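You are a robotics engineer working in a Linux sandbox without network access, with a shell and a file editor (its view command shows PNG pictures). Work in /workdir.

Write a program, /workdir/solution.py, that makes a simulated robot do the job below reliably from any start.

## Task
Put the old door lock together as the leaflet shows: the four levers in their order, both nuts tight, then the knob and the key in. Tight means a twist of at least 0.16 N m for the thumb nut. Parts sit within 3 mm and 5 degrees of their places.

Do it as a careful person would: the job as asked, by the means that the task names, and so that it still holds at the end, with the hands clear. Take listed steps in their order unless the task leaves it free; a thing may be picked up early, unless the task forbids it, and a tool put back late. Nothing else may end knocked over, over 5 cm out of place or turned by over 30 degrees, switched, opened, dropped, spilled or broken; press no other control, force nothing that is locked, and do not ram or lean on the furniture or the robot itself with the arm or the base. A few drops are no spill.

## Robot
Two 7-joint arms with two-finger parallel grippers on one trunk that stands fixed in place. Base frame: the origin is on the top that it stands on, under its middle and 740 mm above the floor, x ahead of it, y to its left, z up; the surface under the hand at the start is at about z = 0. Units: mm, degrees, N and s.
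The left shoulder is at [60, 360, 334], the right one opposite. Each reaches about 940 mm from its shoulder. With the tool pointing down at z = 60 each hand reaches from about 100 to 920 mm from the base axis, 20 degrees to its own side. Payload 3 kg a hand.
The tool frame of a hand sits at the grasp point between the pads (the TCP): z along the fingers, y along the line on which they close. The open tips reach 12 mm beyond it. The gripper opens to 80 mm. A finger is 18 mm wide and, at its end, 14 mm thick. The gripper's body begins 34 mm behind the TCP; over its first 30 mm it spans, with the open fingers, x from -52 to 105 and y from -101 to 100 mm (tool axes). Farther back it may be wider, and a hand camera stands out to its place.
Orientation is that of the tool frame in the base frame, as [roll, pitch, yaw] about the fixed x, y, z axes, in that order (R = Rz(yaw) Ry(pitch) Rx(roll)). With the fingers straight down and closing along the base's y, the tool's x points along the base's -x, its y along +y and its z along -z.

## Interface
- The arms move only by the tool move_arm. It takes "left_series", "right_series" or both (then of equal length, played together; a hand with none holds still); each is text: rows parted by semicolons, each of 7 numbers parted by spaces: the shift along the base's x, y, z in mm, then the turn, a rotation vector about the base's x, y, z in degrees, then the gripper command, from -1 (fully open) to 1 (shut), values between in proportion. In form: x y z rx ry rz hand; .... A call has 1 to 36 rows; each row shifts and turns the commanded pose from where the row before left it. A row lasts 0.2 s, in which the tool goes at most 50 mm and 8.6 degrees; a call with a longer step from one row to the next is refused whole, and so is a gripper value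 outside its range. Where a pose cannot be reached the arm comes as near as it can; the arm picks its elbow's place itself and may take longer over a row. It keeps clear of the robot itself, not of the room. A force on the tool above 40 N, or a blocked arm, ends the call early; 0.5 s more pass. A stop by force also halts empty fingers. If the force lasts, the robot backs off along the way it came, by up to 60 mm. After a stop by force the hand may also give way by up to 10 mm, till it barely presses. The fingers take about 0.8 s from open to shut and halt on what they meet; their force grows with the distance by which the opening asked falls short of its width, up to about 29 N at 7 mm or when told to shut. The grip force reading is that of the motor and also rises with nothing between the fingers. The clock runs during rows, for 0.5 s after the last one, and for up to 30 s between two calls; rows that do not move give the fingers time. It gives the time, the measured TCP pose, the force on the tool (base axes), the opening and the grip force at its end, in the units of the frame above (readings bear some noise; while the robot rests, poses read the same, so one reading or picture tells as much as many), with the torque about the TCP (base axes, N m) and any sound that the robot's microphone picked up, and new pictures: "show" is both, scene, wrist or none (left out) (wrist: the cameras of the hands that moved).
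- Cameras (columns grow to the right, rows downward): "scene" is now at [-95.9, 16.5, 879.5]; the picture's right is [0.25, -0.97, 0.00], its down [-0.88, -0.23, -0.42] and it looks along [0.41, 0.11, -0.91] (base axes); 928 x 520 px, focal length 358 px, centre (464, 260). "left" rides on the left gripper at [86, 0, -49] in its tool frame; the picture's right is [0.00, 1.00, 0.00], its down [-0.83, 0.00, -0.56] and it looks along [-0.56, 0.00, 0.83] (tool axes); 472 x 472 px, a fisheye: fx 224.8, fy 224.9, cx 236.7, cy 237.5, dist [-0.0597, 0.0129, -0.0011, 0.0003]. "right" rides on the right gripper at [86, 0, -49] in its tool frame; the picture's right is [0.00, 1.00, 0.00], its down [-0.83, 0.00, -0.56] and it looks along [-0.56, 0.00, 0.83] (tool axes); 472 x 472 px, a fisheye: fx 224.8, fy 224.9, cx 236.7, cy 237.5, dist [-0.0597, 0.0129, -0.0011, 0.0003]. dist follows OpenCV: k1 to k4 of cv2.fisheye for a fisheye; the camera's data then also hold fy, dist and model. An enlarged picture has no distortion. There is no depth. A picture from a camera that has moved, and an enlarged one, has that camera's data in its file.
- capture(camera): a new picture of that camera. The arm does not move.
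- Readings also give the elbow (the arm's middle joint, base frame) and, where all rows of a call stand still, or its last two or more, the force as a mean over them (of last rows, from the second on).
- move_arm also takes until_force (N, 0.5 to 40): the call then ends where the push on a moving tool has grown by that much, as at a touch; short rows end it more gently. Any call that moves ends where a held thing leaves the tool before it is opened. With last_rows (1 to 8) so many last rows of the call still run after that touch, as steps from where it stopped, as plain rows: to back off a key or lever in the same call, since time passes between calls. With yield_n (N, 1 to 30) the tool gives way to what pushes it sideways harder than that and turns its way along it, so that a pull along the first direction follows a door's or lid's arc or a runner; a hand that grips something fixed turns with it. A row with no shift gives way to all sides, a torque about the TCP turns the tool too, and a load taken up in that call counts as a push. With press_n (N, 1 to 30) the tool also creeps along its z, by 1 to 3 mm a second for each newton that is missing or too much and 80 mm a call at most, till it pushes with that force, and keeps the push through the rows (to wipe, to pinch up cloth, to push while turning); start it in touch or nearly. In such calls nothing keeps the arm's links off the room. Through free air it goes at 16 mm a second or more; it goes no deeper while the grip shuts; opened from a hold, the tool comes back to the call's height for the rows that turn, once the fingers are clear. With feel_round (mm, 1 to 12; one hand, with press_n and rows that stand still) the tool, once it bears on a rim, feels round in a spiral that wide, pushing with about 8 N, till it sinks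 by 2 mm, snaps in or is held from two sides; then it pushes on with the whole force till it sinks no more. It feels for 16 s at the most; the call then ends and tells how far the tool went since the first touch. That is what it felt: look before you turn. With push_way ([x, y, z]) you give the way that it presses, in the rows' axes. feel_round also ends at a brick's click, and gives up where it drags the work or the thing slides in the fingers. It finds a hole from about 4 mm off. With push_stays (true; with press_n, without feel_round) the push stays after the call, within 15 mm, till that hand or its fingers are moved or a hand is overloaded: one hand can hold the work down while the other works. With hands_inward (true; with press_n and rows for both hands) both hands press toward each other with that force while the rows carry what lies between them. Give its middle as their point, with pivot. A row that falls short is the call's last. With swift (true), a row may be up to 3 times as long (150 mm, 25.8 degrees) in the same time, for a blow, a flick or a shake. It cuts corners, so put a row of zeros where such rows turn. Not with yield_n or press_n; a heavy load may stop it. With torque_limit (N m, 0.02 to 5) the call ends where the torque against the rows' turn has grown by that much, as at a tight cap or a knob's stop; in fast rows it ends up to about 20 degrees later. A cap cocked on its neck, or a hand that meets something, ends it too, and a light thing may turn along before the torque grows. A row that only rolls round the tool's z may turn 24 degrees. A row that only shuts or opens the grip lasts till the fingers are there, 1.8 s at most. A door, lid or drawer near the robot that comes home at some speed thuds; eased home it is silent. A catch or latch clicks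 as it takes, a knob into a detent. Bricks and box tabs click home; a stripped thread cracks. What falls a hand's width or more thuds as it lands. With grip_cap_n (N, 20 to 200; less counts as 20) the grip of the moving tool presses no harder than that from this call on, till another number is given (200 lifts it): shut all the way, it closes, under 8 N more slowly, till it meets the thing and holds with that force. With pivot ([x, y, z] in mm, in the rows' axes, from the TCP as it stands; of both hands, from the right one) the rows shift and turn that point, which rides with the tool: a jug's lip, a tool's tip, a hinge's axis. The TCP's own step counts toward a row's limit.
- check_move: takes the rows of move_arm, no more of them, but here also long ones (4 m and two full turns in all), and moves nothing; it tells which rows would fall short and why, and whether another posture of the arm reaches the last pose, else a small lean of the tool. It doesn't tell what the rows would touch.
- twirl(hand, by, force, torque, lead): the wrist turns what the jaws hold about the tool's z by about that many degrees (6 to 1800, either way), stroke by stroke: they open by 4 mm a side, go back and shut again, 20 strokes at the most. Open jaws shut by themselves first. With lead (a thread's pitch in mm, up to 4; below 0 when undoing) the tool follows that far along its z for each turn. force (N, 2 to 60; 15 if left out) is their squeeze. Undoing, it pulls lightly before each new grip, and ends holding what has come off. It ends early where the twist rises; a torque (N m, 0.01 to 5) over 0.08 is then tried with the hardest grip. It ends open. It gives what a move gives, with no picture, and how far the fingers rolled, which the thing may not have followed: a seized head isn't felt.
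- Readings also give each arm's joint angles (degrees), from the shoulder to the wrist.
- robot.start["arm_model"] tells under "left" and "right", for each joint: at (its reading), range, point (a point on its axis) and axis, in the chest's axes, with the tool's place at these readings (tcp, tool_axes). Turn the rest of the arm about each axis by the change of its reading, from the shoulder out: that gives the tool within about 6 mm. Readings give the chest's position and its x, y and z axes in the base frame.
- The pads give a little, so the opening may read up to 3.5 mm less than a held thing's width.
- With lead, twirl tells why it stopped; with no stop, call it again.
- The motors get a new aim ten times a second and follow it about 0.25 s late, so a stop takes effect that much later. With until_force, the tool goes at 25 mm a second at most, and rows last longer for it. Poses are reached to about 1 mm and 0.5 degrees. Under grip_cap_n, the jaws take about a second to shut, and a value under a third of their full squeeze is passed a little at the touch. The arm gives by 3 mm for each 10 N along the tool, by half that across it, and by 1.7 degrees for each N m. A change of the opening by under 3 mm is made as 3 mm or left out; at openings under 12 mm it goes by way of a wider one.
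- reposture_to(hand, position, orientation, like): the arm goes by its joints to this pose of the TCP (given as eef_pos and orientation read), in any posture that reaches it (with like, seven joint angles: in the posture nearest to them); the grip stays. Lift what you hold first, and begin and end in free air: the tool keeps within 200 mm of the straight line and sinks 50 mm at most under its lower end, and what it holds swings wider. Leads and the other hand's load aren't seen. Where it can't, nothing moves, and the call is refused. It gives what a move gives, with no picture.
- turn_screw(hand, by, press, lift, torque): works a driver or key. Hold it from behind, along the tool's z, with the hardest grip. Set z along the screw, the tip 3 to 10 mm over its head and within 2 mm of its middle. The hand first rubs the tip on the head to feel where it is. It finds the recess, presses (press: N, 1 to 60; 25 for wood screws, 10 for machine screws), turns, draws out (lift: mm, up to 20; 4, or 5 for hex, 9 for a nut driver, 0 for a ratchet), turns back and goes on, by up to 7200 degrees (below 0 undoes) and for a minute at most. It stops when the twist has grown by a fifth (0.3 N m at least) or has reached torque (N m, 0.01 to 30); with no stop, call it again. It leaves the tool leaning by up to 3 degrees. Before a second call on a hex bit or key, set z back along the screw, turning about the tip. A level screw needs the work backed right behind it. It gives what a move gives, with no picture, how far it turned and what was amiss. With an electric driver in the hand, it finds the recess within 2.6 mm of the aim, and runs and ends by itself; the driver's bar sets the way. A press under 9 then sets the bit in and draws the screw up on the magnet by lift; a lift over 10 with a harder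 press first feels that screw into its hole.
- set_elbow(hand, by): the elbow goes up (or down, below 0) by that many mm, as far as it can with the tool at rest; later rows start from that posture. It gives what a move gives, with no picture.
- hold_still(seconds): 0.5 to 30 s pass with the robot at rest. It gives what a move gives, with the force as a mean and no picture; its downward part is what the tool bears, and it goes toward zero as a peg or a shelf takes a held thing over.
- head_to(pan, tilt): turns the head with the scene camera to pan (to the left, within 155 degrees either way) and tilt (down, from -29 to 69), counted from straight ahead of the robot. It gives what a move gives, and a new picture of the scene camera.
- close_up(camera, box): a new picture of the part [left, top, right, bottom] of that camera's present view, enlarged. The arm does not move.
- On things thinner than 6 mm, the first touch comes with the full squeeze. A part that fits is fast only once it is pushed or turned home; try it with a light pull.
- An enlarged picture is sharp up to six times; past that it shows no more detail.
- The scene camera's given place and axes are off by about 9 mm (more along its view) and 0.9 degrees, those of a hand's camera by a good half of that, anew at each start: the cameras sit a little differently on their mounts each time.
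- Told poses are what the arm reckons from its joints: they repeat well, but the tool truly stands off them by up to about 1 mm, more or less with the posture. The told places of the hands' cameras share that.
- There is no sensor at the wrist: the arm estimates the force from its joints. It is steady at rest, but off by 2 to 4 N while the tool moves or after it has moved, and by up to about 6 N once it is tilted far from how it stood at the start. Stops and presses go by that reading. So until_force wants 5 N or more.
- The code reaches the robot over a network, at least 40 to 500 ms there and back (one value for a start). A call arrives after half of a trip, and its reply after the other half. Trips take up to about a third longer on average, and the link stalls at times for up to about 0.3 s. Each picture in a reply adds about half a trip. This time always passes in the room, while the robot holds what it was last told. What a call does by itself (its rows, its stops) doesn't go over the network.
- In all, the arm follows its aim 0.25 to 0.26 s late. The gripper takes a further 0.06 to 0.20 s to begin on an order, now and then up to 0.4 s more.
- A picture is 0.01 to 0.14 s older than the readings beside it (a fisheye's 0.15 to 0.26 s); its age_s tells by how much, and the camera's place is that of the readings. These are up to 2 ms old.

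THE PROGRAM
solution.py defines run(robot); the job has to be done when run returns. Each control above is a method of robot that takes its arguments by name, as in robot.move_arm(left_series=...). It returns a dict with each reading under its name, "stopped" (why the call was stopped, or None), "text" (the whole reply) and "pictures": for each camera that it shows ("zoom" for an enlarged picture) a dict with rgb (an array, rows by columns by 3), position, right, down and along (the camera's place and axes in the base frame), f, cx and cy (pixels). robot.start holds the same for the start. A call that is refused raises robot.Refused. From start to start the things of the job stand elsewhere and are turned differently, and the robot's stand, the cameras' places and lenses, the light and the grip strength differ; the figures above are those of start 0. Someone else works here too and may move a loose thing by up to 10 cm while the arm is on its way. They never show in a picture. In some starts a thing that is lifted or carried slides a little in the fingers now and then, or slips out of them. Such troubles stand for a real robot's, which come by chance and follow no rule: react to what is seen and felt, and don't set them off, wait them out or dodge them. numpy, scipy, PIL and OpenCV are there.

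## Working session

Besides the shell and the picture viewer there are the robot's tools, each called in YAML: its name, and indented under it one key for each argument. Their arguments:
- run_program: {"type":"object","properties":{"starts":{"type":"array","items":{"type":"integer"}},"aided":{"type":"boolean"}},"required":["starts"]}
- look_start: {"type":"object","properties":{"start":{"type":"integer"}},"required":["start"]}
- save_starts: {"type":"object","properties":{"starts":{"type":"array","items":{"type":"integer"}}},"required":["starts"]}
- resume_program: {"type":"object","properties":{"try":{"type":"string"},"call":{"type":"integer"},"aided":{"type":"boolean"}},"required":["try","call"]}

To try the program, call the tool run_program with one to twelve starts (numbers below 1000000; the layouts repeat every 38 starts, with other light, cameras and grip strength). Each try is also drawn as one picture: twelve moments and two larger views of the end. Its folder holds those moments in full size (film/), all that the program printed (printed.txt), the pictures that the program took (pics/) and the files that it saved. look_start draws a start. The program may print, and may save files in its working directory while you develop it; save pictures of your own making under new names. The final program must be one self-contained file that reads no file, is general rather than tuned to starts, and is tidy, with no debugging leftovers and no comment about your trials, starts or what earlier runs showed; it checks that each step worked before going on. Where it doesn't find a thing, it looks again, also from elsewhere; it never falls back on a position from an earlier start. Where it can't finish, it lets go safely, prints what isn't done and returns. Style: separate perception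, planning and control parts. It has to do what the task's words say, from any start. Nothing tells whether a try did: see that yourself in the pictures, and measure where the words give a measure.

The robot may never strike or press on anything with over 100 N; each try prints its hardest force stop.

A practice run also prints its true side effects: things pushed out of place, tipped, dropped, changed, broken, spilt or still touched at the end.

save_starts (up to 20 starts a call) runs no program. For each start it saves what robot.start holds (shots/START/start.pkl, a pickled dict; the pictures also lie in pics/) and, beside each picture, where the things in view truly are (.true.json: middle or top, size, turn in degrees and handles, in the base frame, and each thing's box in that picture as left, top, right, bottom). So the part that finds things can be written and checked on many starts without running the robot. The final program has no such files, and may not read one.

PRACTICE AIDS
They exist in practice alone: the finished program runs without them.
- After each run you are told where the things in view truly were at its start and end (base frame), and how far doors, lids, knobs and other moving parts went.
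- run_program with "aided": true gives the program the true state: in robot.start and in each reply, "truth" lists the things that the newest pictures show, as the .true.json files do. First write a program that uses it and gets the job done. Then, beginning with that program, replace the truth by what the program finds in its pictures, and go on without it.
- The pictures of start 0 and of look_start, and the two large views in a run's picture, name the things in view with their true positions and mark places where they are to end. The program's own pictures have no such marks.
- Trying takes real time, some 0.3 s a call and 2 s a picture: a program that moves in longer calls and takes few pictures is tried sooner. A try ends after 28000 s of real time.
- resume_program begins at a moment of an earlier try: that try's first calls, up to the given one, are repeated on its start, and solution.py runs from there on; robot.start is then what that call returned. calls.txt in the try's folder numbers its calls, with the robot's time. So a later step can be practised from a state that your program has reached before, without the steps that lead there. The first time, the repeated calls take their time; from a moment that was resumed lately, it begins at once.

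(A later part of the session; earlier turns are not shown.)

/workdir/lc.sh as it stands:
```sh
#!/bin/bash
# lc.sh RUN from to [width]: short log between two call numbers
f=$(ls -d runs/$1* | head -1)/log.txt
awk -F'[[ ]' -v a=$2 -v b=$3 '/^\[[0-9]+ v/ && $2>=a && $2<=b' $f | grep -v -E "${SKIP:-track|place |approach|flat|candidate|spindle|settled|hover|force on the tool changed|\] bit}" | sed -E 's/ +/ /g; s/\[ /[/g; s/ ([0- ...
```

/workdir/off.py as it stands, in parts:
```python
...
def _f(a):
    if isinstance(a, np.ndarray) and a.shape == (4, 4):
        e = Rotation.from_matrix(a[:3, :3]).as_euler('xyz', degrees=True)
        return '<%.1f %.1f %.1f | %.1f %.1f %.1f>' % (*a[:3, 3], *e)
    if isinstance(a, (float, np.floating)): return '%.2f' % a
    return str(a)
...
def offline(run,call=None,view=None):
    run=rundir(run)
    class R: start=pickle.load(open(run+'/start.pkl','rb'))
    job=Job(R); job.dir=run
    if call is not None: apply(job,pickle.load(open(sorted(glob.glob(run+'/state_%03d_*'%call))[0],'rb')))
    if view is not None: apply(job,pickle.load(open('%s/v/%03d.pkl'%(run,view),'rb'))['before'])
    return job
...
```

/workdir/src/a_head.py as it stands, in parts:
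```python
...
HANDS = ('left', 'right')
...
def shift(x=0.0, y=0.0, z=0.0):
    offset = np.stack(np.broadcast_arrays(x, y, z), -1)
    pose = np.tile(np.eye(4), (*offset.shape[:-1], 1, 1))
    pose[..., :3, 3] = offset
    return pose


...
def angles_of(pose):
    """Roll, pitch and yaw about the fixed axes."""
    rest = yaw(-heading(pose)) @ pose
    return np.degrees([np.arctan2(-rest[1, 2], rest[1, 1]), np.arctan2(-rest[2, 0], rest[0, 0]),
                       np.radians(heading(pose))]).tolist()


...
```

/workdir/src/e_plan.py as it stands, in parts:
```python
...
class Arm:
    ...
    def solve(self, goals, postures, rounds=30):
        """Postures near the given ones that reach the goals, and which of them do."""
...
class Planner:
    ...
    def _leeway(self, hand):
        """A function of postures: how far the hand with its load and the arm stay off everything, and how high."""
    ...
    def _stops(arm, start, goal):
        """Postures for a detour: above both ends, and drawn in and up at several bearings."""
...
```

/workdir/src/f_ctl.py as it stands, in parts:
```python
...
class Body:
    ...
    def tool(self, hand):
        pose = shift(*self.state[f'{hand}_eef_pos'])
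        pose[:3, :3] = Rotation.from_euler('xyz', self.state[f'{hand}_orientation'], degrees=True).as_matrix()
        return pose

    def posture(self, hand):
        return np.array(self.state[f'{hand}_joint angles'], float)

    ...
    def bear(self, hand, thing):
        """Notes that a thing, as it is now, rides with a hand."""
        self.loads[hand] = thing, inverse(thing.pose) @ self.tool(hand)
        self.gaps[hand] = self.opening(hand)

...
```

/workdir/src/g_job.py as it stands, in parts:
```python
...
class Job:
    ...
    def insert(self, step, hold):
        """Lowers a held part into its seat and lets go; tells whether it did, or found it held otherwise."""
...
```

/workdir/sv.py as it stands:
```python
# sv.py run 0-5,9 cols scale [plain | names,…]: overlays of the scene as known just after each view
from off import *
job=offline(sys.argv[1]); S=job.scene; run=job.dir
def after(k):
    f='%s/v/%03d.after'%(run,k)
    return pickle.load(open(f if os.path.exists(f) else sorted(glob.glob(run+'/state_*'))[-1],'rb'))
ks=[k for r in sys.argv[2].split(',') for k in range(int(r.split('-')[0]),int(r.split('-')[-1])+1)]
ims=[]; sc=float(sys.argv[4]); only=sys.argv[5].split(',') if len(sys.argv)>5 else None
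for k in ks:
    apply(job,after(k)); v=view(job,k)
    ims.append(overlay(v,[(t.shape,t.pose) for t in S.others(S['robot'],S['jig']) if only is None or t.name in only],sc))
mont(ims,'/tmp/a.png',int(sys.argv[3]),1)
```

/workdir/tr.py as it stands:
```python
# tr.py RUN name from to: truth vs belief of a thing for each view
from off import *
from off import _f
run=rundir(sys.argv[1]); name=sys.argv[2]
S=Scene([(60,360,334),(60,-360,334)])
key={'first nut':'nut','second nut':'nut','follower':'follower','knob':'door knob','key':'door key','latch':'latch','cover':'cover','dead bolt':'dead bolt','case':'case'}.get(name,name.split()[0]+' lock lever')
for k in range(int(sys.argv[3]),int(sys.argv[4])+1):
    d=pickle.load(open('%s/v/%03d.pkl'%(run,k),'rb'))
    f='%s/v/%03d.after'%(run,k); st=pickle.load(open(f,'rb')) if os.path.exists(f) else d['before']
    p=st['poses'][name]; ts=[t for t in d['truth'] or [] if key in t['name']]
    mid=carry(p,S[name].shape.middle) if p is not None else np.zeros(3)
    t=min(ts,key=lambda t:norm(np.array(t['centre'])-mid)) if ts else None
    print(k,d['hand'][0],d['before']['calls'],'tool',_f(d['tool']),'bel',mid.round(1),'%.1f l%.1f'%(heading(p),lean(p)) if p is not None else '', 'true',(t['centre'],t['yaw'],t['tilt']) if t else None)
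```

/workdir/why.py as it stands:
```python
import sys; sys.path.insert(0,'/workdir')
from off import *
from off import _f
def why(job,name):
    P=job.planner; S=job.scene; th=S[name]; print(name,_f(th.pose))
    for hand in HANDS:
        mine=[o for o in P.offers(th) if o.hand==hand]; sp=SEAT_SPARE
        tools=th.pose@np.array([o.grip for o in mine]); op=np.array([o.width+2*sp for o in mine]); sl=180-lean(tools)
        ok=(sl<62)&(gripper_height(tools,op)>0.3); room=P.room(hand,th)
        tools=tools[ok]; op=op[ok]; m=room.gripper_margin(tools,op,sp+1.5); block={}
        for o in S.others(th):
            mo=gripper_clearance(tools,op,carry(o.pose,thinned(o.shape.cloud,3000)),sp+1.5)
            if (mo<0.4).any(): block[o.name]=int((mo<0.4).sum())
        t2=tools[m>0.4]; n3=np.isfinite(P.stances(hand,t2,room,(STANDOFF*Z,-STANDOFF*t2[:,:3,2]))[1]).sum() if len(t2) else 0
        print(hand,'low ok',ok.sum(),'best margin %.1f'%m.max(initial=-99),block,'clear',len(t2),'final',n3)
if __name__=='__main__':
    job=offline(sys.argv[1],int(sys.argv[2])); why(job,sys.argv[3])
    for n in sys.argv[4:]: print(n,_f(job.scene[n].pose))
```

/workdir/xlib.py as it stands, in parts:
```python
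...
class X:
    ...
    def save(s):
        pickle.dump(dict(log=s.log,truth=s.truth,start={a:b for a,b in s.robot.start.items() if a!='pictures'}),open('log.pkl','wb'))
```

```bash
cd /workdir; ./lc.sh 040_start6 236 900 170 | head -60; echo; ./lc.sh 040_start5 420 900 170 | head -40
```

```text
[240 v88] FAKE DROP copper lever [-6.12 2.53]
[240 v88] ===== dropped (490 MB)
[240 v88] TROUBLE the copper lever slipped out of the fingers
[249 v92] refine copper lever 0.86 <304.9 68.6 25.1 | -62.5 -0 -90> [0.86 0.86
[249 v92] sits? copper lever [-21.36 0.05 0.26 0.01 62.81 -0.17]
[249 v92] TROUBLE there is no way to grip the copper lever
[253 v94] refine copper lever 0.98 <304.8 68.8 25.1 | -62.5 -0 -90> [0.98 0.89
[253 v94] sits? copper lever [-21.42 0.26 0.31 0.04 62.75 -0.18]
[253 v94] TROUBLE there is no way to grip the copper lever
[257 v96] refine copper lever 0.91 <304.6 69.1 26.2 | -62.7 0.3 -89.9> [0.91 0.83
[257 v96] sits? copper lever [-21.69 0.61 1.44 0.3 62.95 0.08]
[257 v96] plan copper lever hand right <0 -9.3 10.3 | 180 -74.6 90> 10.70 0.80
[269 v98] gap 57.00 58
[271 v99] TROUBLE there is no way to bring the copper lever anywhere
[275 v99] set down False <305.2 69 25.3 | -62.1 0.8 -90.9>
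[282 v101] refine copper lever 0.96 <305.4 68.9 25.2 | -62.1 0.1 -90> [0.96 0.86
[282 v101] sits? copper lever [-20.85 0.45 0.44 0.18 62.38 -0.14]
[282 v101] TROUBLE there is no way to grip the copper lever
[286 v103] refine copper lever 0.90 <305.3 68.5 25.3 | -62 0.1 -90> [0.9 0.8
[286 v103] sits? copper lever [-20.98 -0. 0.55 0.15 62.32 -0.13]
[286 v103] TROUBLE there is no way to grip the copper lever
[290 v105] refine copper lever 0.93 <305 68.9 25.6 | -62.3 0.4 -89.9> [0.93 0.8
[290 v105] sits? copper lever [-21.25 0.45 0.84 0.31 62.56 0.13]
[290 v105] TROUBLE there is no way to bring the copper lever anywhere
[294 v107] refine copper lever 0.90 <304.9 68.6 25.8 | -62.1 0.2 -90> [0.9 0.81
[294 v107] sits? copper lever [-21.35 0.14 1.04 0.21 62.43 -0.09]
[294 v107] TROUBLE there is no way to bring the copper lever anywhere
[294 v107] TROUBLE GAVE UP copper lever
[296 v107] ===== end (490 MB)

[421 v153] refine latch 0.67 <502 446.2 10.9 | -180 0.1 -97.4> [0.67 0.63
[421 v153] sits? latch [182.69 378.94 -16.11 11.71 179.4 0.59]
[421 v153] plan latch hand left <-12 0 -5.7 | 0 0 0> 0.71 1.84
[431 v155] gap 7.30 7.50
[433 v156] then hand <-12.4 0.1 -5.1 | 0.4 -1.1 -0.1> <338.3 -2 293.4 | -55.6 -0 -39.8>
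[450 v161] gap 7.80 7.50
[452 v161] TROUBLE the left arm has no clear way
[456 v161] set down False <340.2 -0.5 93.1 | -55.4 -0.7 -38.9>
[458 v161] Traceback (most recent call last):
[458 v161] ===== end (496 MB)
```

```bash
cd /workdir; sed -n '/^\[433/,/^\[458/p' runs/040_start5/log.txt | cut -c1-220; sed -n '432,460p' runs/040_start5/calls.txt | cut -c1-200; python3 tr.py 040_start4 key 228 238; cat src/f_ctl.py
```

```text
[433 v156 1014s] track latch 0.86 [-0.07 -0.65  0.84 -1.01  0.53 -0.1 ]
[433 v156 1018s] then hand <-12.4 0.1 -5.1 | 0.4 -1.1 -0.1> <338.3 -2.0 293.4 | -55.6 -0.0 -39.8>
[438 v157 1040s] track latch 0.63 [ 0.97 -0.37  0.12  0.22 -0.33  0.28]
[438 v157 1040s] track latch 0.63 [ 0.95  0.79  0.7  -0.16 -0.49  0.91]
[438 v157 1040s] track latch 0.64 [ 0.99  0.65  0.59 -0.19 -0.42  0.8 ]
[444 v159 1049s] track latch 0.75 [-0.   -0.11 -0.17 -0.55  0.61 -0.17]
[444 v159 1049s] track latch 0.87 [ 0.19 -0.06 -0.02  0.71 -0.53 -0.07]
[445 v159 1052s] approach 22 False [-0.18  0.63  0.31 -0.16 -0.02  0.17]
[447 v161 1053s] track latch 0.73 [-0.01  0.55  0.29 -0.81  0.38  0.18]
[447 v161 1053s] track latch 0.85 [ 0.43  0.21  0.26  0.57 -0.62  0.29]
[449 v161 1056s] approach 0 False [ 0.28  0.6   0.02  0.21 -0.26 -0.29]
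[450 v161 1057s] gap 7.80 7.50
[452 v161 1059s] TROUBLE the left arm has no clear way
[455 v161 1069s] stopped move_arm stopped in row 13 (right hand): the force on the tool changed by as much as was asked; the commanded pose now lies on the row's line, as far along as the tool got
[456 v161 1070s] set down False <340.2 -0.5 93.1 | -55.4 -0.7 -38.9>
[458 v161 1082s] Traceback (most recent call last):
432 841.3 s move_arm
433 841.4 s close_up
434 850.9 s reposture_to
435 855.1 s reposture_to
436 858.1 s reposture_to
437 859.5 s reposture_to
438 859.5 s close_up
439 862.4 s reposture_to
440 864.4 s reposture_to
441 865.5 s reposture_to
442 866.5 s move_arm
443 866.6 s close_up
444 866.7 s close_up
445 869.7 s move_arm
446 869.8 s close_up
447 869.9 s close_up
448 871.0 s move_arm
449 873.2 s move_arm
450 874.3 s move_arm
451 875.3 s move_arm
452 876.9 s move_arm
453 878.1 s move_arm
454 886.4 s move_arm
455 889.6 s move_arm
456 890.4 s move_arm
457 891.4 s move_arm
458 893.0 s move_arm
228 r 705 tool <416.0 45.5 131.5 | -179.9 -16.9 -119.9> bel [410.5  40.3   4. ] -30.3 l90.1 true ([410.0, 39.0, 3.0], -30.0, 90)
229 r 707 tool <382.2 54.0 128.1 | 179.9 -0.1 150.0> bel [410.5  39.8   3.2] -29.9 l90.0 true ([410.0, 39.0, 3.0], -30.0, 90)
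230 r 713 tool <414.0 46.3 78.0 | 180.0 0.2 60.1> bel [410.4  40.2   3.2] -30.1 l90.0 true ([410.0, 39.0, 3.0], -30.0, 90)
231 r 715 tool <414.1 46.3 35.1 | -179.9 -0.2 60.1> bel [410.2  39.8   3.2] -30.4 l90.0 true ([410.0, 39.0, 3.0], -30.0, 90)
232 r 722 tool <413.2 46.2 77.8 | 179.8 0.0 59.6> bel [408.6  38.2  67.7] -30.4 l90.1 true ([410.0, 39.0, 68.0], -31.0, 90)
233 r 725 tool <414.3 32.3 83.8 | -179.3 0.0 -59.7> bel [409.   41.4  72.7] -149.7 l89.6 true ([410.0, 39.0, 74.0], -150.0, 90)
234 r 726 tool <414.3 32.3 83.8 | -179.3 0.0 -59.7> bel [409.   41.4  72.7] -149.7 l89.6 true ([410.0, 39.0, 74.0], -150.0, 90)
235 r 732 tool <398.0 65.3 153.5 | -179.9 -0.1 -60.2> bel [410.8  40.1   1.5] -150.2 l89.6 true ([412.0, 37.0, 3.0], -150.0, 90)
236 r 734 tool <385.3 23.5 126.0 | -179.9 -0.2 -150.2> bel [413.   37.1   3.2] -150.4 l90.0 true ([412.0, 37.0, 3.0], -150.0, 90)
237 r 737 tool <416.5 31.2 77.7 | 180.0 -0.1 -60.4> bel [412.9  36.9   3.2] -150.4 l90.0 true ([412.0, 37.0, 3.0], -150.0, 90)
238 r 739 tool <416.2 31.1 34.8 | 180.0 -0.1 -60.4> bel [412.6  36.9   3.2] -150.5 l90.0 true ([412.0, 37.0, 3.0], -150.0, 90)
# ---------------------------------------------------------------------------------------------
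# Control
# ---------------------------------------------------------------------------------------------

class Slip(Trouble):
    def __init__(self, thing):
        super().__init__(f'the {thing.name} slipped out of the fingers')
        thing.inspected, thing.fallen = False, True


class Body:
    """The robot: its readings, moves, grippers and hand cameras."""
    TOUCH, SMALL_TURN = 6.0, 15.0

    def __init__(self, robot):
        self.robot, self.state = robot, robot.start
        chest = posed(self.state['chest position'], self.state['chest axes'])
        self.arms = {hand: Arm(self.state['arm_model'][hand], chest) for hand in HANDS}
        self.cameras = {hand: Camera(hand, self.state['pictures'][hand], self.tool(hand)) for hand in HANDS}
        self.commands = dict.fromkeys(HANDS, -1.0)
        self.loads, self.gaps = {}, {}

    def tool(self, hand):
        pose = shift(*self.state[f'{hand}_eef_pos'])
        pose[:3, :3] = Rotation.from_euler('xyz', self.state[f'{hand}_orientation'], degrees=True).as_matrix()
        return pose

    def posture(self, hand):
        return np.array(self.state[f'{hand}_joint angles'], float)

    def opening(self, hand):
        return float(self.state[f'{hand}_finger_gap'])

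    def call(self, control, **arguments):
        """Calls one of the robot's controls and keeps its readings."""
        try:
            reply = getattr(self.robot, control)(**arguments)
        except self.robot.Refused as refusal:
            raise NoWay(f'{control} was refused: {refusal}') from None
        self.state = {**self.state, **reply}
        for hand, (thing, grip) in list(self.loads.items()):
            thing.pose = self.tool(hand) @ inverse(grip)
            if self.opening(hand) < self.gaps[hand] - max(2.5, 0.25 * self.gaps[hand]):
                del self.loads[hand]
                raise Slip(thing)
        return reply

    def bear(self, hand, thing):
        """Notes that a thing, as it is now, rides with a hand."""
        self.loads[hand] = thing, inverse(thing.pose) @ self.tool(hand)
        self.gaps[hand] = self.opening(hand)

    def rows(self, hand, steps, **options):
        """Plays rows of shift and turn; tells why they were stopped, if they were."""
        text = ';'.join(' '.join(f'{value:.3f}' for value in (*step, self.commands[hand])) for step in steps)
        return self.call('move_arm', **{f'{hand}_series': text}, **options)['stopped']

    def glide(self, hand, goal, pace=30.0, **options):
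        """Moves the tool straight to a pose, by `pace` mm a row; tells why it was stopped, if it was."""
        step = step_between(self.tool(hand), goal)
        if norm(step[3:]) > self.SMALL_TURN:
            raise NoWay(f'the {hand} hand would have to turn too far so near to things')
        count = int(np.clip(np.ceil(max(norm(step[:3]), 2 * norm(step[3:])) / pace), 1, 36))
        return self.rows(hand, [step / count] * count, **options)

    def feel_to(self, hand, goal, pace=4.5, force=TOUCH):
        """Moves slowly to a pose; tells whether something was touched on the way."""
        return bool(self.glide(hand, goal, pace, until_force=force))

    def feel_round(self, hand, width, force):
        """Searches in a spiral for the hole or pin that a held thing bears beside, and pushes it home."""
        self.rows(hand, [np.zeros(6)] * 3, press_n=force, feel_round=width, push_way=[0, 0, -1])

    def rise(self, hand, by):
        self.glide(hand, shift(z=by) @ self.tool(hand), 15)

    def settle(self, hand, goal, point, tolerance):
        """Corrects the tool till a point that rides with it is within the tolerance of where it should be."""
        for _ in range(6):
            tool = self.tool(hand)
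            miss = carry(goal, point) - carry(tool, point)
            if norm(miss * [1, 1, 0.4]) < tolerance and turn_between(tool, goal) < 0.7:
                break
            if turn_between(tool, goal) >= 0.7:
                self.glide(hand, goal, 3)
            else:
                self.glide(hand, shift(*miss) @ tool, 3)

    def swing(self, hand, tool, posture):
        """Moves an arm by its joints; where the robot refuses that, the tool goes the same way in rows."""
        try:
            stopped = self.call('reposture_to', hand=hand, position=tool[:3, 3].tolist(), orientation=angles_of(tool),
                                like=posture.tolist())['stopped']
        except NoWay:
            way = [self.tool(hand), *self.arms[hand].chain(np.linspace(self.posture(hand), posture, 31)[1:-1])[0], tool]
            stopped = self.rows(hand, [step_between(*pair) for pair in zip(way, way[1:])])
        if stopped or norm(self.tool(hand)[:3, 3] - tool[:3, 3]) > 8:
            raise NoWay(f'the {hand} arm did not get through')

    def set_opening(self, hand, opening):
        command = float(np.clip(1 - 2 * opening / FULL_OPENING, -1, 1))
        if command != self.commands[hand]:
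            self.commands[hand] = command
            self.rows(hand, [np.zeros(6)])

    def twirl(self, hand, by, torque, lead):
        """Turns what is between the fingers; tells whether the twist rose to the torque. The fingers end open."""
        self.loads.pop(hand, None)
        stopped = self.call('twirl', hand=hand, by=by, torque=torque, lead=lead, force=25)['stopped']
        self.commands[hand] = 1 - 2 * self.opening(hand) / FULL_OPENING
        log('twirl', by, torque, stopped, self.state.get('fingers rolled'), self.tool(hand))  #dev
        return 'torque' in (stopped or '')

    def look(self, hand, points, margin):
        """An enlarged picture of some points."""
        camera, tool = self.cameras[hand], self.tool(hand)
        reply = self.call('close_up', camera=hand, box=camera.box(tool, np.atleast_2d(points), margin))
        return View(reply['pictures']['zoom'], camera, tool, self.opening(hand))
```

```bash
cd /workdir; export OPENBLAS_NUM_THREADS=1; ls runs/040_start30/state_* | tail -3; python3 why.py 040_start9 749 key; python3 why.py 040_start6 296 "copper lever"; python3 sv.py 040_start9 249-250 2 1.0 key && cp /tmp/a.png /tmp/a9.png;  python3 sv.py 040_start6 105-106 2 1.0 "copper lever" && cp /tmp/a.png /tmp/a6.png; python3 -c "
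from PIL import Image
a,b=Image.open('/tmp/a9.png'),Image.open('/tmp/a6.png')
c=Image.new('RGB',(a.width,a.height+b.height)); c.paste(a,(0,0)); c.paste(b,(0,a.height)); c.save('/tmp/a.png')"
```

```text
runs/040_start30/state_127_dead_bolt.pkl
runs/040_start30/state_127_explored.pkl
runs/040_start30/state_200_end.pkl
key <301.8 -81.3 39.3 | -89.5 -2.6 76.9>
left low ok 50 best margin -3.6 {'robot': 19, 'leaflet': 4, 'case': 28, 'cover': 50, 'knob': 42, 'dead bolt': 1, 'steel lever': 1, 'copper lever': 2, 'black lever': 7, 'first nut': 43, 'second nut': 1} clear 0 final 0
right low ok 50 best margin -3.6 {'robot': 19, 'leaflet': 4, 'case': 28, 'cover': 50, 'knob': 42, 'dead bolt': 1, 'steel lever': 1, 'copper lever': 2, 'black lever': 7, 'first nut': 43, 'second nut': 1} clear 0 final 0
copper lever <304.9 68.6 25.8 | -62.1 0.2 -90.0>
left low ok 28 best margin -4.9 {'robot': 10, 'leaflet': 2, 'case': 26, 'jig': 2, 'dead bolt': 10, 'brass lever': 8, 'steel lever': 8, 'follower': 2} clear 0 final 0
right low ok 28 best margin -4.9 {'robot': 10, 'leaflet': 2, 'case': 26, 'jig': 2, 'dead bolt': 10, 'brass lever': 8, 'steel lever': 8, 'follower': 2} clear 0 final 0
```

View /tmp/a.png

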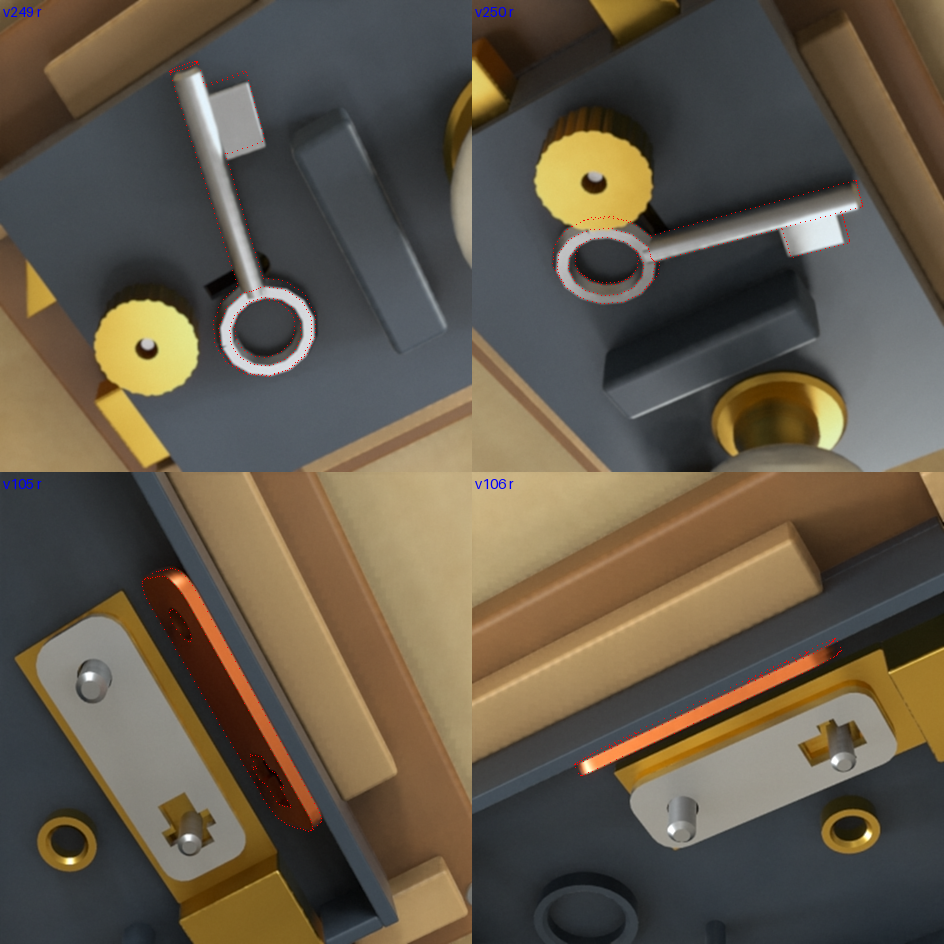

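```bash
cd /workdir; export OPENBLAS_NUM_THREADS=1; cat > /tmp/q.py <<'E'
import sys; sys.path.insert(0,'/workdir')
from off import *
from off import _f
job=offline('040_start5',view=160); b,P,S=job.body,job.planner,job.scene
for h in HANDS: print(h,_f(b.tool(h)),b.posture(h))
th=S['latch']; print(_f(th.pose))
def put(h,tool):
    (p,),(ok,)=b.arms[h].solve(tool[None],b.posture(h)); print(ok)
    b.state[h+'_eef_pos']=tool[:3,3]; b.state[h+'_orientation']=angles_of(tool); b.state[h+'_joint angles']=p
put('right',b.tool('right')@shift(z=22)); b.loads.pop('left'); b.bear('right',th)
b.state['left_finger_gap']=24
put('left',b.tool('left')@shift(z=-65))
for h in HANDS: print(h,_f(b.tool(h)),b.posture(h).round())
print(P.parks['left'][1].round())
lw=P._leeway('left'); print(lw([b.posture('left'),P.parks['left'][1]]))
print(lw(np.linspace(b.posture('left'),P.parks['left'][1],15)).round())
st=P._stops(b.arms['left'],b.posture('left'),P.parks['left'][1])
print(np.column_stack([np.array(st),lw(st)]).round())
E
python3 /tmp/q.py
```

```text
left <326.7 2.9 290.1 | -55.3 -0.8 -39.0> [  66.6   37.8   13.2  115.4  -74.7  144.8 -118.6]
right <372.1 10.4 313.9 | 124.4 -0.5 -39.1> [ 51.1  27.6  -1.   85.1  -0.7 122.9 -90.7]
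<340.1 -1.4 293.5 | -55.5 -0.4 -39.3>
True
True
left <293.5 -39.0 253.1 | -55.3 -0.8 -39.0> [  71.   47.   14.  105.  -73.  148. -118.]
right <360.7 -3.8 301.5 | 124.4 -0.5 -39.1> [ 51.  25.  -1.  92.  -1. 119. -91.]
[-32. -21.  -0. 114.  -5. 104. -18.]
[[ 62.2   17.   112.72]
 [263.41 219.66 482.02]]
[[  62.   17.  113.]
 [  -8.   41.  133.]
 [ -33.  -14.  156.]
 [ -48.  -54.  180.]
 [ -69.  -94.  208.]
 [ -52.  -86.  238.]
 [ -36. -117.  269.]
 [   4.  -82.  298.]
 [  26.  -67.  329.]
 [  60.   -0.  360.]
 [ 100.   43.  392.]
 [ 145.   68.  411.]
 [ 194.  107.  433.]
 [ 239.  158.  456.]
 [ 263.  220.  482.]]
[[  70.   40.   15.  109.  -75.  149. -123.   32.  -12.  163.]
 [  70.   31.   16.  113.  -81.  150. -132.   29.  -12.  233.]
 [  69.   19.   17.  117.  -92.  149. -148.  -47.    8.  333.]
 [  76.   40.   19.  109.  -65.  156. -118.  117.  -40.  173.]
 [  64.   36.   11.  109.  -89.  143. -133.    2.   25.  203.]
 [  65.   28.   17.  127.  -69.  145. -115.    3.   21.  183.]
 [  75.   49.   13.   91.  -90.  152. -141.   99.  -63.  183.]
 [  77.   61.   14.   87.  -73.  153. -122.   61.  -39.   61.]
 [ -32.  -19.    0.  105.   -6.  111.  -18.  271.  220.  532.]
 [ -32.  -15.    0.   90.   -6.  122.  -19.  271.  220.  602.]
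 [ -32.    0.    1.   54.   -8.  142.  -22.  271.  220.  702.]
 [ -34.  -31.   -4.  114.   -9.  114.  -25.  282.  306.  542.]
 [ -31.   -3.    4.   81.   -4.  119.  -13.  181.  130.  572.]
 [ -35.   -9.   -5.   92.   -9.  113.  -27.  256.  220.  552.]
 [ -29.  -25.    6.  107.   -0.  116.  -10.  219.  220.  552.]
 [ -32.  -13.    1.   93.   -5.  117.  -18.  244.  193.  568.]
 [  85.  -15.    0.  130.    0.   35. -118.  -36.  -48.  414.]
 [  85.   -8.    0.  150.    0.   22. -118.   36.  -34.  213.]
 [  85.  -15.    0.  130.    0.   35.  -18.  -51.  -48.  419.]
 [  85.   -8.    0.  150.    0.   22.  -18.   18.  -34.  215.]
 [  26.  -15.    0.  130.    0.   35. -118.  -52.  -54.  414.]
 [  26.   -8.    0.  150.    0.   22. -118.  -20.  -85.  213.]
 [  26.  -15.    0.  130.    0.   35.  -18.  -47.  -54.  419.]
 [  26.   -8.    0.  150.    0.   22.  -18.  -39.  -85.  215.]
 [ -32.  -15.    0.  130.    0.   35. -118.  107.  169.  414.]
 [ -32.   -8.    0.  150.    0.   22. -118.  162.  208.  213.]
 [ -32.  -15.    0.  130.    0.   35.  -18.  153.  169.  419.]
 [ -32.   -8.    0.  150.    0.   22.  -18.  211.  208.  215.]]
```

```bash
cd /workdir; export OPENBLAS_NUM_THREADS=1; ./lc.sh 040_start30 127 200 150 | head -24; python3 why.py 040_start30 200 "dead bolt" board; grep -c . runs/040_start30/log.txt; ls runs/040_start30/v | tail -2; python3 sv.py 040_start30 70-71 2 1.0 "dead bolt,board"
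```

```text
[127 v58] refine key 0.75 <300 -320.3 4.2 | -0.1 0 -106.1> [0.75 0.72
[127 v58] ===== explored (530 MB)
[127 v58] ===== dead bolt (530 MB)
[127 v58] sits? dead bolt [-74.53 420.28 -15.84 0.04 -0.04 -177.5 ]
[127 v58] in the way copper lever
[127 v58] plan copper lever table left <5.4 0 11 | 180 -15 180> 4.08 5.09
[139 v60] gap 18.90 20
[141 v61] then table <6 0 10.4 | 180 -14.6 -179.9> <530 380 5 | 0 0 0>
[147 v63] set down True <529.8 380.2 4 | 0 -0 -0.1>
[149 v63] sits? dead bolt [-74.53 420.28 -15.84 0.04 -0.04 -177.5 ]
[149 v63] in the way brass lever
[149 v63] plan brass lever table left <2.4 -0 12.1 | 180 30 0> 3.67 5.93
[161 v65] gap 18.90 20
[163 v66] then table <1.1 -0 12.1 | 179.9 30.2 0.2> <510 260 5 | 0 0 30>
[169 v68] set down True <510.6 260.1 3 | 0.1 0 30.3>
[171 v68] sits? dead bolt [-74.53 420.28 -15.84 0.04 -0.04 -177.5 ]
[171 v68] TROUBLE there is no way to grip the dead bolt
[178 v70] refine dead bolt 0.72 <253.6 458.3 0.5 | -0.3 -0.1 92.6> [0.72 0.72
[178 v70] sits? dead bolt [-74.2 420.24 -15.84 0.04 -0.04 -177.71]
[178 v70] TROUBLE there is no way to grip the dead bolt
[183 v72] refine dead bolt 0.82 <253.7 458.5 -0.1 | 0.5 -0.2 92.4> [0.82 0.79
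[183 v72] sits? dead bolt [-74.2 420.41 -15.84 0.04 -0.04 -177.41]
[183 v72] TROUBLE there is no way to grip the dead bolt
[188 v74] refine dead bolt 0.70 <253.5 458.3 -0.2 | 0.1 -0.3 92.5> [0.7 0.66
dead bolt <253.7 458.1 0.0 | 0.0 0.0 92.3>
left low ok 42 best margin -3.3 {'robot': 26, 'board': 42} clear 0 final 0
right low ok 42 best margin -3.3 {'robot': 26, 'board': 42} clear 0 final 0
board <333.3 324.4 2.0 | -0.2 -0.3 91.6>
107
077.pkl
077.png
```

View /tmp/a.png

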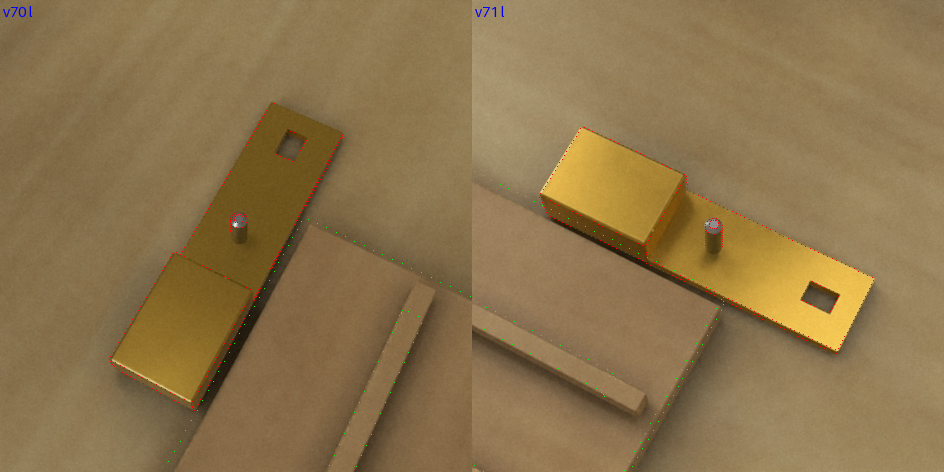

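```bash
cd /workdir; export OPENBLAS_NUM_THREADS=1; grep -n "def \|^class " src/d_see.py src/a_head.py src/b_geo.py | cut -c1-150; sed -n '/^def search(/,/^def find_leaflet/p' src/d_see.py | head -150; cat ed.py; cat devtail.py
```

```text
src/d_see.py:5:class Camera:
src/d_see.py:9:    def __init__(self, hand, picture, tool):
src/d_see.py:17:    def mount(self):
src/d_see.py:20:    def box(self, tool, points, margin):
src/d_see.py:30:        def miss(box):
src/d_see.py:38:def tints(rgb, blur):
src/d_see.py:44:def likeness(rgb):
src/d_see.py:58:class View:
src/d_see.py:64:    def __init__(self, picture, camera, tool, opening):
src/d_see.py:75:    def pose(self):
src/d_see.py:79:    def eye(self):
src/d_see.py:82:    def project(self, points):
src/d_see.py:88:    def inside(self, pixels):
src/d_see.py:91:    def shows(self, points, others):
src/d_see.py:101:    def open_pixels(self, others):
src/d_see.py:108:    def look_up(self, image, pixels, *layers):
src/d_see.py:113:    def colours(self):
src/d_see.py:117:    def edges(self):
src/d_see.py:127:    def edges_within(self, spread):
src/d_see.py:139:def shown_edges(view, shape, pose, others):
src/d_see.py:144:def find_edges(view, shape, pose, seen, reach):
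src/d_see.py:171:def fit(shape, pose, views, others, slack, reach, frame=None):
src/d_see.py:201:def matches(edges):
src/d_see.py:206:def evidence(shape, pose, views, others):
src/d_see.py:213:def merit(edges, colours):
src/d_see.py:217:def support(shape, pose, view, others):
src/d_see.py:233:def samples_seen(shape, offset):
src/d_see.py:241:def rough_ratings(shape, poses, view, blur):
src/d_see.py:270:def belief(shape, pose, views, others):
src/d_see.py:281:def sunk_into(shape, pose, others):
src/d_see.py:290:def variants(pose, frame, steps):
src/d_see.py:295:def distinct(shape, poses, ratings, count, apart):
src/d_see.py:306:def telling_points(shape, rest):
src/d_see.py:322:def guesses(kind, view, others, area, rests, step):
src/d_see.py:350:def polished(kind, pose, view, views, others, step):
src/d_see.py:371:def search(kind, views, others, area, rests, count=5):
src/d_see.py:393:class Relief:
src/d_see.py:397:    def __init__(self, things, area):
src/d_see.py:407:    def _cells(self, points):
src/d_see.py:410:    def misfit(self, shape, poses):
src/d_see.py:417:def search_fallen(kind, views, others, area):
src/d_see.py:428:        def rated(poses):
src/d_see.py:442:def best_fit(shape, pose, views, others, frame, slack, steps, blur):
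src/d_see.py:451:def table_extent(views, others):
src/d_see.py:466:    def best_run(values):
src/d_see.py:475:def find_leaflet(views, area, others):
src/d_see.py:501:def find_pads(view):
src/d_see.py:510:def calibrate(cameras, sightings, pose, pads):
src/d_see.py:515:    def unpack(values):
src/d_see.py:519:    def misfit(values):
src/a_head.py:23:class Trouble(Exception):
src/a_head.py:27:class NoWay(Trouble):
src/a_head.py:31:class Lost(Trouble):
src/a_head.py:35:def shift(x=0.0, y=0.0, z=0.0):
src/a_head.py:42:def posed(origin, axes):
src/a_head.py:48:def spin(vector):
src/a_head.py:55:def roll(angle):
src/a_head.py:59:def pitch(angle):
src/a_head.py:63:def yaw(angle):
src/a_head.py:67:def inverse(pose):
src/a_head.py:71:def carry(pose, points):
src/a_head.py:77:def nudged(pose, step):
src/a_head.py:84:def step_between(start, end):
src/a_head.py:90:def turn_between(start, end):
src/a_head.py:96:def heading(pose):
src/a_head.py:100:def angles_of(pose):
src/a_head.py:107:def lean(pose):
src/a_head.py:112:def norm(vectors):
src/a_head.py:116:def unit(vectors):
src/a_head.py:120:def soft_step(values, start, end):
src/a_head.py:124:def lattice(*axes):
src/a_head.py:128:def thinned(items, count):
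src/b_geo.py:5:class Solid:
src/b_geo.py:8:    def __init__(self, points, material):
src/b_geo.py:20:    def distance(self, points):
src/b_geo.py:24:    def hides(self, points, eye):
src/b_geo.py:33:def circle(x, y, radius, sides=24):
src/b_geo.py:38:def rectangle(x0, x1, y0, y1):
src/b_geo.py:42:def rounded(x0, x1, y0, y1, radius):
src/b_geo.py:47:def raised(outline, z):
src/b_geo.py:51:def prism(outline, z0, z1, material):
src/b_geo.py:55:def block(x0, x1, y0, y1, z0, z1, material):
src/b_geo.py:59:def lathed(x, y, profile, material, sides=24):
src/b_geo.py:64:class Shape:
src/b_geo.py:69:    def __init__(self, solids, holes=(), spacing=2.0):
src/b_geo.py:78:    def _sample_edges(self, holes, spacing):
src/b_geo.py:100:    def _sample_faces(self, holes, spacing):
src/b_geo.py:120:    def distance(self, points):
src/b_geo.py:123:    def hides(self, points, eye):
src/b_geo.py:126:    def edges_seen(self, eye):
src/b_geo.py:135:    def skin_seen(self, eye):
def search(kind, views, others, area, rests, count=5):
    """The poses that a thing of this kind most likely has, as (belief, pose)."""
    step = np.clip(kind.shape.radius / 13, 2.5, 12)
    poses, ratings, sources = [], [], []
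    for view in views:
        guessed = guesses(kind, view, others, area, shift(z=kind.height) @ np.array(rests), step)
        rated = rough_ratings(kind.shape, guessed, view, 0.6 * step)
        for k in distinct(kind.shape, guessed, rated, 2 * count, 3 * step):
            if not sunk_into(kind.shape, guessed[k], others):
                poses.append(guessed[k])
                ratings.append(rated[k])
                sources.append(view)
    found = []
    for k in distinct(kind.shape, np.array(poses), np.array(ratings), count, 2 * step) if poses else ():
        near = [view for view in views
                if view is sources[k] or view.inside(view.project(carry(poses[k], kind.shape.middle))[0])]
        found += [(belief(kind.shape, pose, near, others), pose)
                  for pose in polished(kind, poses[k], sources[k], near, others, step)
                  if not sunk_into(kind.shape, pose, others)]
    return found


class Relief:
    """How high the table and the things on it reach round an area."""
    CELL = 3.0

    def __init__(self, things, area):
        self.corner = np.array(area[::2]) - 100.0
        self.size = ((np.array(area[1::2]) + 100 - self.corner) / self.CELL).astype(int)
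        heights = np.zeros(self.size, np.float32)
        for thing in things:
            points = carry(thing.pose, thing.shape.cloud)
            points = points[points[:, 2] < 70]
            np.maximum.at(heights, self._cells(points), points[:, 2])
        self.most, self.least = cv2.dilate(heights, np.ones((5, 5))), cv2.erode(heights, np.ones((5, 5)))

    def _cells(self, points):
        return tuple(np.moveaxis(np.clip((points[..., :2] - self.corner) // self.CELL, 0, self.size - 1).astype(int), -1, 0))

    def misfit(self, shape, poses):
        """How far a shape in each pose would float, or be sunk in."""
        points = carry(poses, np.concatenate([thinned(shape.corners, 16), thinned(shape.cloud, 24)]))
        cells, heights = self._cells(points), points[..., 2]
        return np.maximum((heights - self.most[cells]).min(1), (self.least[cells] - heights).max(1)).clip(0)


def search_fallen(kind, views, others, area):
    """The same for a thing that may lie any way up, on or against anything."""
    shape, relief, random = kind.shape, Relief(others, area), np.random.default_rng(0)
    step, seeds = np.clip(shape.radius / 10, 3, 7), []
    for view, height in itertools.product(views, np.arange(0, relief.most.max() + 6, 12)):
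        for rests in np.array_split(kind.tumbles, len(kind.tumbles) // 12 + 1):
            poses = guesses(kind, view, others, area, shift(z=height) @ rests, step)
            poses = poses[relief.misfit(shape, poses) < 7][:12000]
            seeds.append(poses[distinct(shape, poses, rough_ratings(shape, poses, view, 0.7 * step), 40, 2 * step)])
    poses = np.concatenate(seeds)
    for count, spread in ((1200, 1.0), (400, 0.8), (200, 0.6), (100, 0.4), (50, 0.3), (25, 0.2)) if len(poses) else ():
        def rated(poses):
            ratings = np.sort([rough_ratings(shape, poses, view, 0.7 * step * spread) for view in views], 0)
            return ratings[-2:].mean(0) - 0.02 * relief.misfit(shape, poses)

        poses = poses[distinct(shape, poses, rated(poses), count, 2 * step * spread)]
        steps = random.normal(size=(24000 // count, 6)) * spread * [step, step, 5, 10, 10, 10]
        steps[0] = 0
        tried = np.array([variants(pose, shift(*carry(pose, shape.middle)), steps) for pose in poses])
        poses = tried[np.arange(len(poses)), rated(tried.reshape(-1, 4, 4)).reshape(len(poses), -1).argmax(1)]
    fits = [fit(shape, pose, views, others, kind.slack, 2) for pose in poses[:14]]
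    return [(belief(shape, pose, views, others) - 0.02 * relief.misfit(shape, pose[None])[0], pose)
            for pose in fits if not sunk_into(shape, pose, others)]


def best_fit(shape, pose, views, others, frame, slack, steps, blur):
    """The best of fits that start from the pose itself and from its most promising variants."""
    poses = variants(pose, frame, steps)
    ratings = sum(rough_ratings(shape, poses, view, blur) for view in views)
    starts = [(pose, 1.0, 1.04)] + [(poses[k], 1.5 * blur, 1.0) for k in distinct(shape, poses, ratings, 2, 2 * blur)]
    fits = [(fit(shape, start, views, others, slack, reach, frame), favour) for start, reach, favour in starts]
    return max(((favour * belief(shape, pose, views, others), pose) for pose, favour in fits), key=lambda item: item[0])


def table_extent(views, others):
    """The rectangle (x0, x1, y0, y1) round the table top: where the views show the tint of the wood ahead."""
    xs, ys = np.arange(-200, 1000, 10), np.arange(-1000, 1001, 10)
    cells = lattice(xs, ys, [0])
    ahead = np.all(np.abs(cells[:, :2] - [300, 0]) < [200, 400], 1)
    alike, seen = np.zeros((2, len(cells)))
    for view in views:
        pixels, shown = view.project(cells)[0], view.shows(cells, others)
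        tint = 255 * view.look_up(np.dstack(tints(view.rgb, 2)[1:]), pixels)
        sample = shown & ahead & (view.look_up(view.colours['wood'], pixels) > 0.5)
        if sample.sum() > 300:
            alike += shown & (norm(tint - np.median(tint[sample], 0)) < 0.11)
            seen += shown
    gain = ((alike - 0.25 * seen) / np.maximum(seen, 1)).reshape(len(xs), len(ys))

    def best_run(values):
        sums = np.concatenate([[0], np.cumsum(values)])
        return slice(*np.unravel_index(np.triu(sums - sums[:, None]).argmax(), (len(sums),) * 2))

    columns = best_run(gain[(xs > 100) & (xs < 500)].sum(0))
    rows = best_run(gain[:, columns].sum(1))
    return (*xs[rows][[0, -1]], *ys[columns][[0, -1]])


def find_leaflet(views, area, others):
def sub(f,a,b):
    f='/workdir/src/'+f if '/' not in f and not f.startswith('dev') else f
    s=open(f).read(); assert s.count(a)==1,(f,a,s.count(a)); open(f,'w').write(s.replace(a,b))


# ---- development only ----
import os as _os, pickle as _pickle, time as _time, warnings as _w
_w.filterwarnings('ignore', 'Gimbal')
np.set_printoptions(suppress=True, linewidth=220, precision=2)
_D = {'calls': 0, 'views': 0, 't0': _time.time()}
def _f(a):
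    if isinstance(a, np.ndarray) and a.shape == (4, 4):
        e = Rotation.from_matrix(a[:3, :3]).as_euler('xyz', degrees=True)
        return '<%.1f %.1f %.1f | %.1f %.1f %.1f>' % (*a[:3, 3], *e)
    if isinstance(a, (float, np.floating)): return '%.2f' % a
    return str(a)
def log(*a):
    with open('log.txt', 'a') as f: f.write('[%d v%d %ds] ' % (_D['calls'], _D['views'], _time.time() - _D['t0']) + ' '.join(map(_f, a)) + '\n')
def watch(job):
    body, scene = job.body, job.scene
    _D.update(body=body, scene=scene, job=job); _os.makedirs('v', exist_ok=True)
    _pickle.dump({k: v for k, v in body.robot.start.items() if k != 'truth'}, open('start.pkl', 'wb'))
def snapshot():
    b, s = _D['body'], _D['scene']
    return dict(poses={n: t.pose for n, t in s.things.items()}, corr={h: c.correction for h, c in b.cameras.items()}, lock=[t.name for t in s.lock],
                loads={h: (t.name, g) for h, (t, g) in b.loads.items()}, commands=dict(b.commands), calls=_D['calls'], gaps=dict(b.gaps),
                table=s.table, inspected={n: t.inspected for n, t in s.things.items()}, fallen=[n for n, t in s.things.items() if t.fallen], to_do=[t.name for t in _D['job'].to_do],
                state={k: v for k, v in b.state.items() if k not in ('pictures', 'truth', 'arm_model')})
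def mark(name):
    _pickle.dump(snapshot(), open('state_%03d_%s.pkl' % (_D['calls'], name.replace(' ', '_')), 'wb')); import resource; log('=====', name, '(%d MB)' % (resource.getrusage(0).ru_maxrss / 1000))
_call = Body.call
def _logged_call(self, control, **arguments):
    if control != 'close_up' and _D.get('pending'):
        for k in _D.pop('pending'): _pickle.dump(snapshot(), open('v/%03d.after' % k, 'wb'))
    _D['calls'] += 1
    try: reply = _call(self, control, **arguments)
    except Slip as e: log('SLIP', e, self.state['stopped']); raise
    except Trouble as e: log('REFUSED', e, str(arguments)[:400], self.state['left_joint angles'], self.state['right_joint angles']); _D['calls'] -= 1; raise
    if reply.get('stopped'): log('stopped', control, reply['stopped'])
    with open('replies.txt', 'a') as f: f.write('#%d %s %s\n%s\n' % (_D['calls'], control, str(arguments)[:300], reply['text'][:2500].split('truth')[0]))
    if control == 'close_up':
        p = dict(reply['pictures']['zoom']); cv2.imwrite('v/%03d.png' % _D['views'], np.asarray(p.pop('rgb'))[..., ::-1])
        h = arguments['camera']
        _pickle.dump(dict(pic=p, hand=h, tool=self.tool(h), opening=self.opening(h), before=snapshot(), truth=reply.get('truth')), open('v/%03d.pkl' % _D['views'], 'wb'))
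        _D.setdefault('pending', []).append(_D['views']); _D['views'] += 1
    return reply
Body.call = _logged_call
_run = run
def _unplain(o):
    if isinstance(o, dict): return np.array(o['__a']) if '__a' in o else {k: _unplain(v) for k, v in o.items()}
    return [_unplain(v) for v in o] if isinstance(o, list) else o
def _resumed(robot):
    import base64
    st, start = _unplain(_pickle.loads(base64.b64decode(_SAVED)))
    class R:
        def __getattr__(self, k): return start if k == 'start' else getattr(robot, k)
    job = Job(R()); b, s = job.body, job.scene
    b.state = {**b.state, **st['state'], **robot.start}
    for n, p in st['poses'].items(): s[n].pose = p; s[n].inspected = st['inspected'][n]; s[n].fallen = n in st.get('fallen', ())
    for h, c in st['corr'].items(): b.cameras[h].correction = c
    s.lock = [s[n] for n in st['lock']]; s.table = st['table']
    b.loads = {h: (s[n], g) for h, (n, g) in st['loads'].items()}; b.commands = st['commands']; b.gaps = st['gaps']
    job.to_do = [t for t in STEPS if t.name in st['to_do']]; _D['calls'] = st['calls']
    job.lookout.explore = lambda: None
    return job
def run(robot):
    try:
        if '_SAVED' in globals(): globals().get('experiment', Job.run)(_resumed(robot))
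        else: _run(robot)
    except Exception:
        import traceback; log(traceback.format_exc()); print(traceback.format_exc()[-700:])
    mark('end')
```

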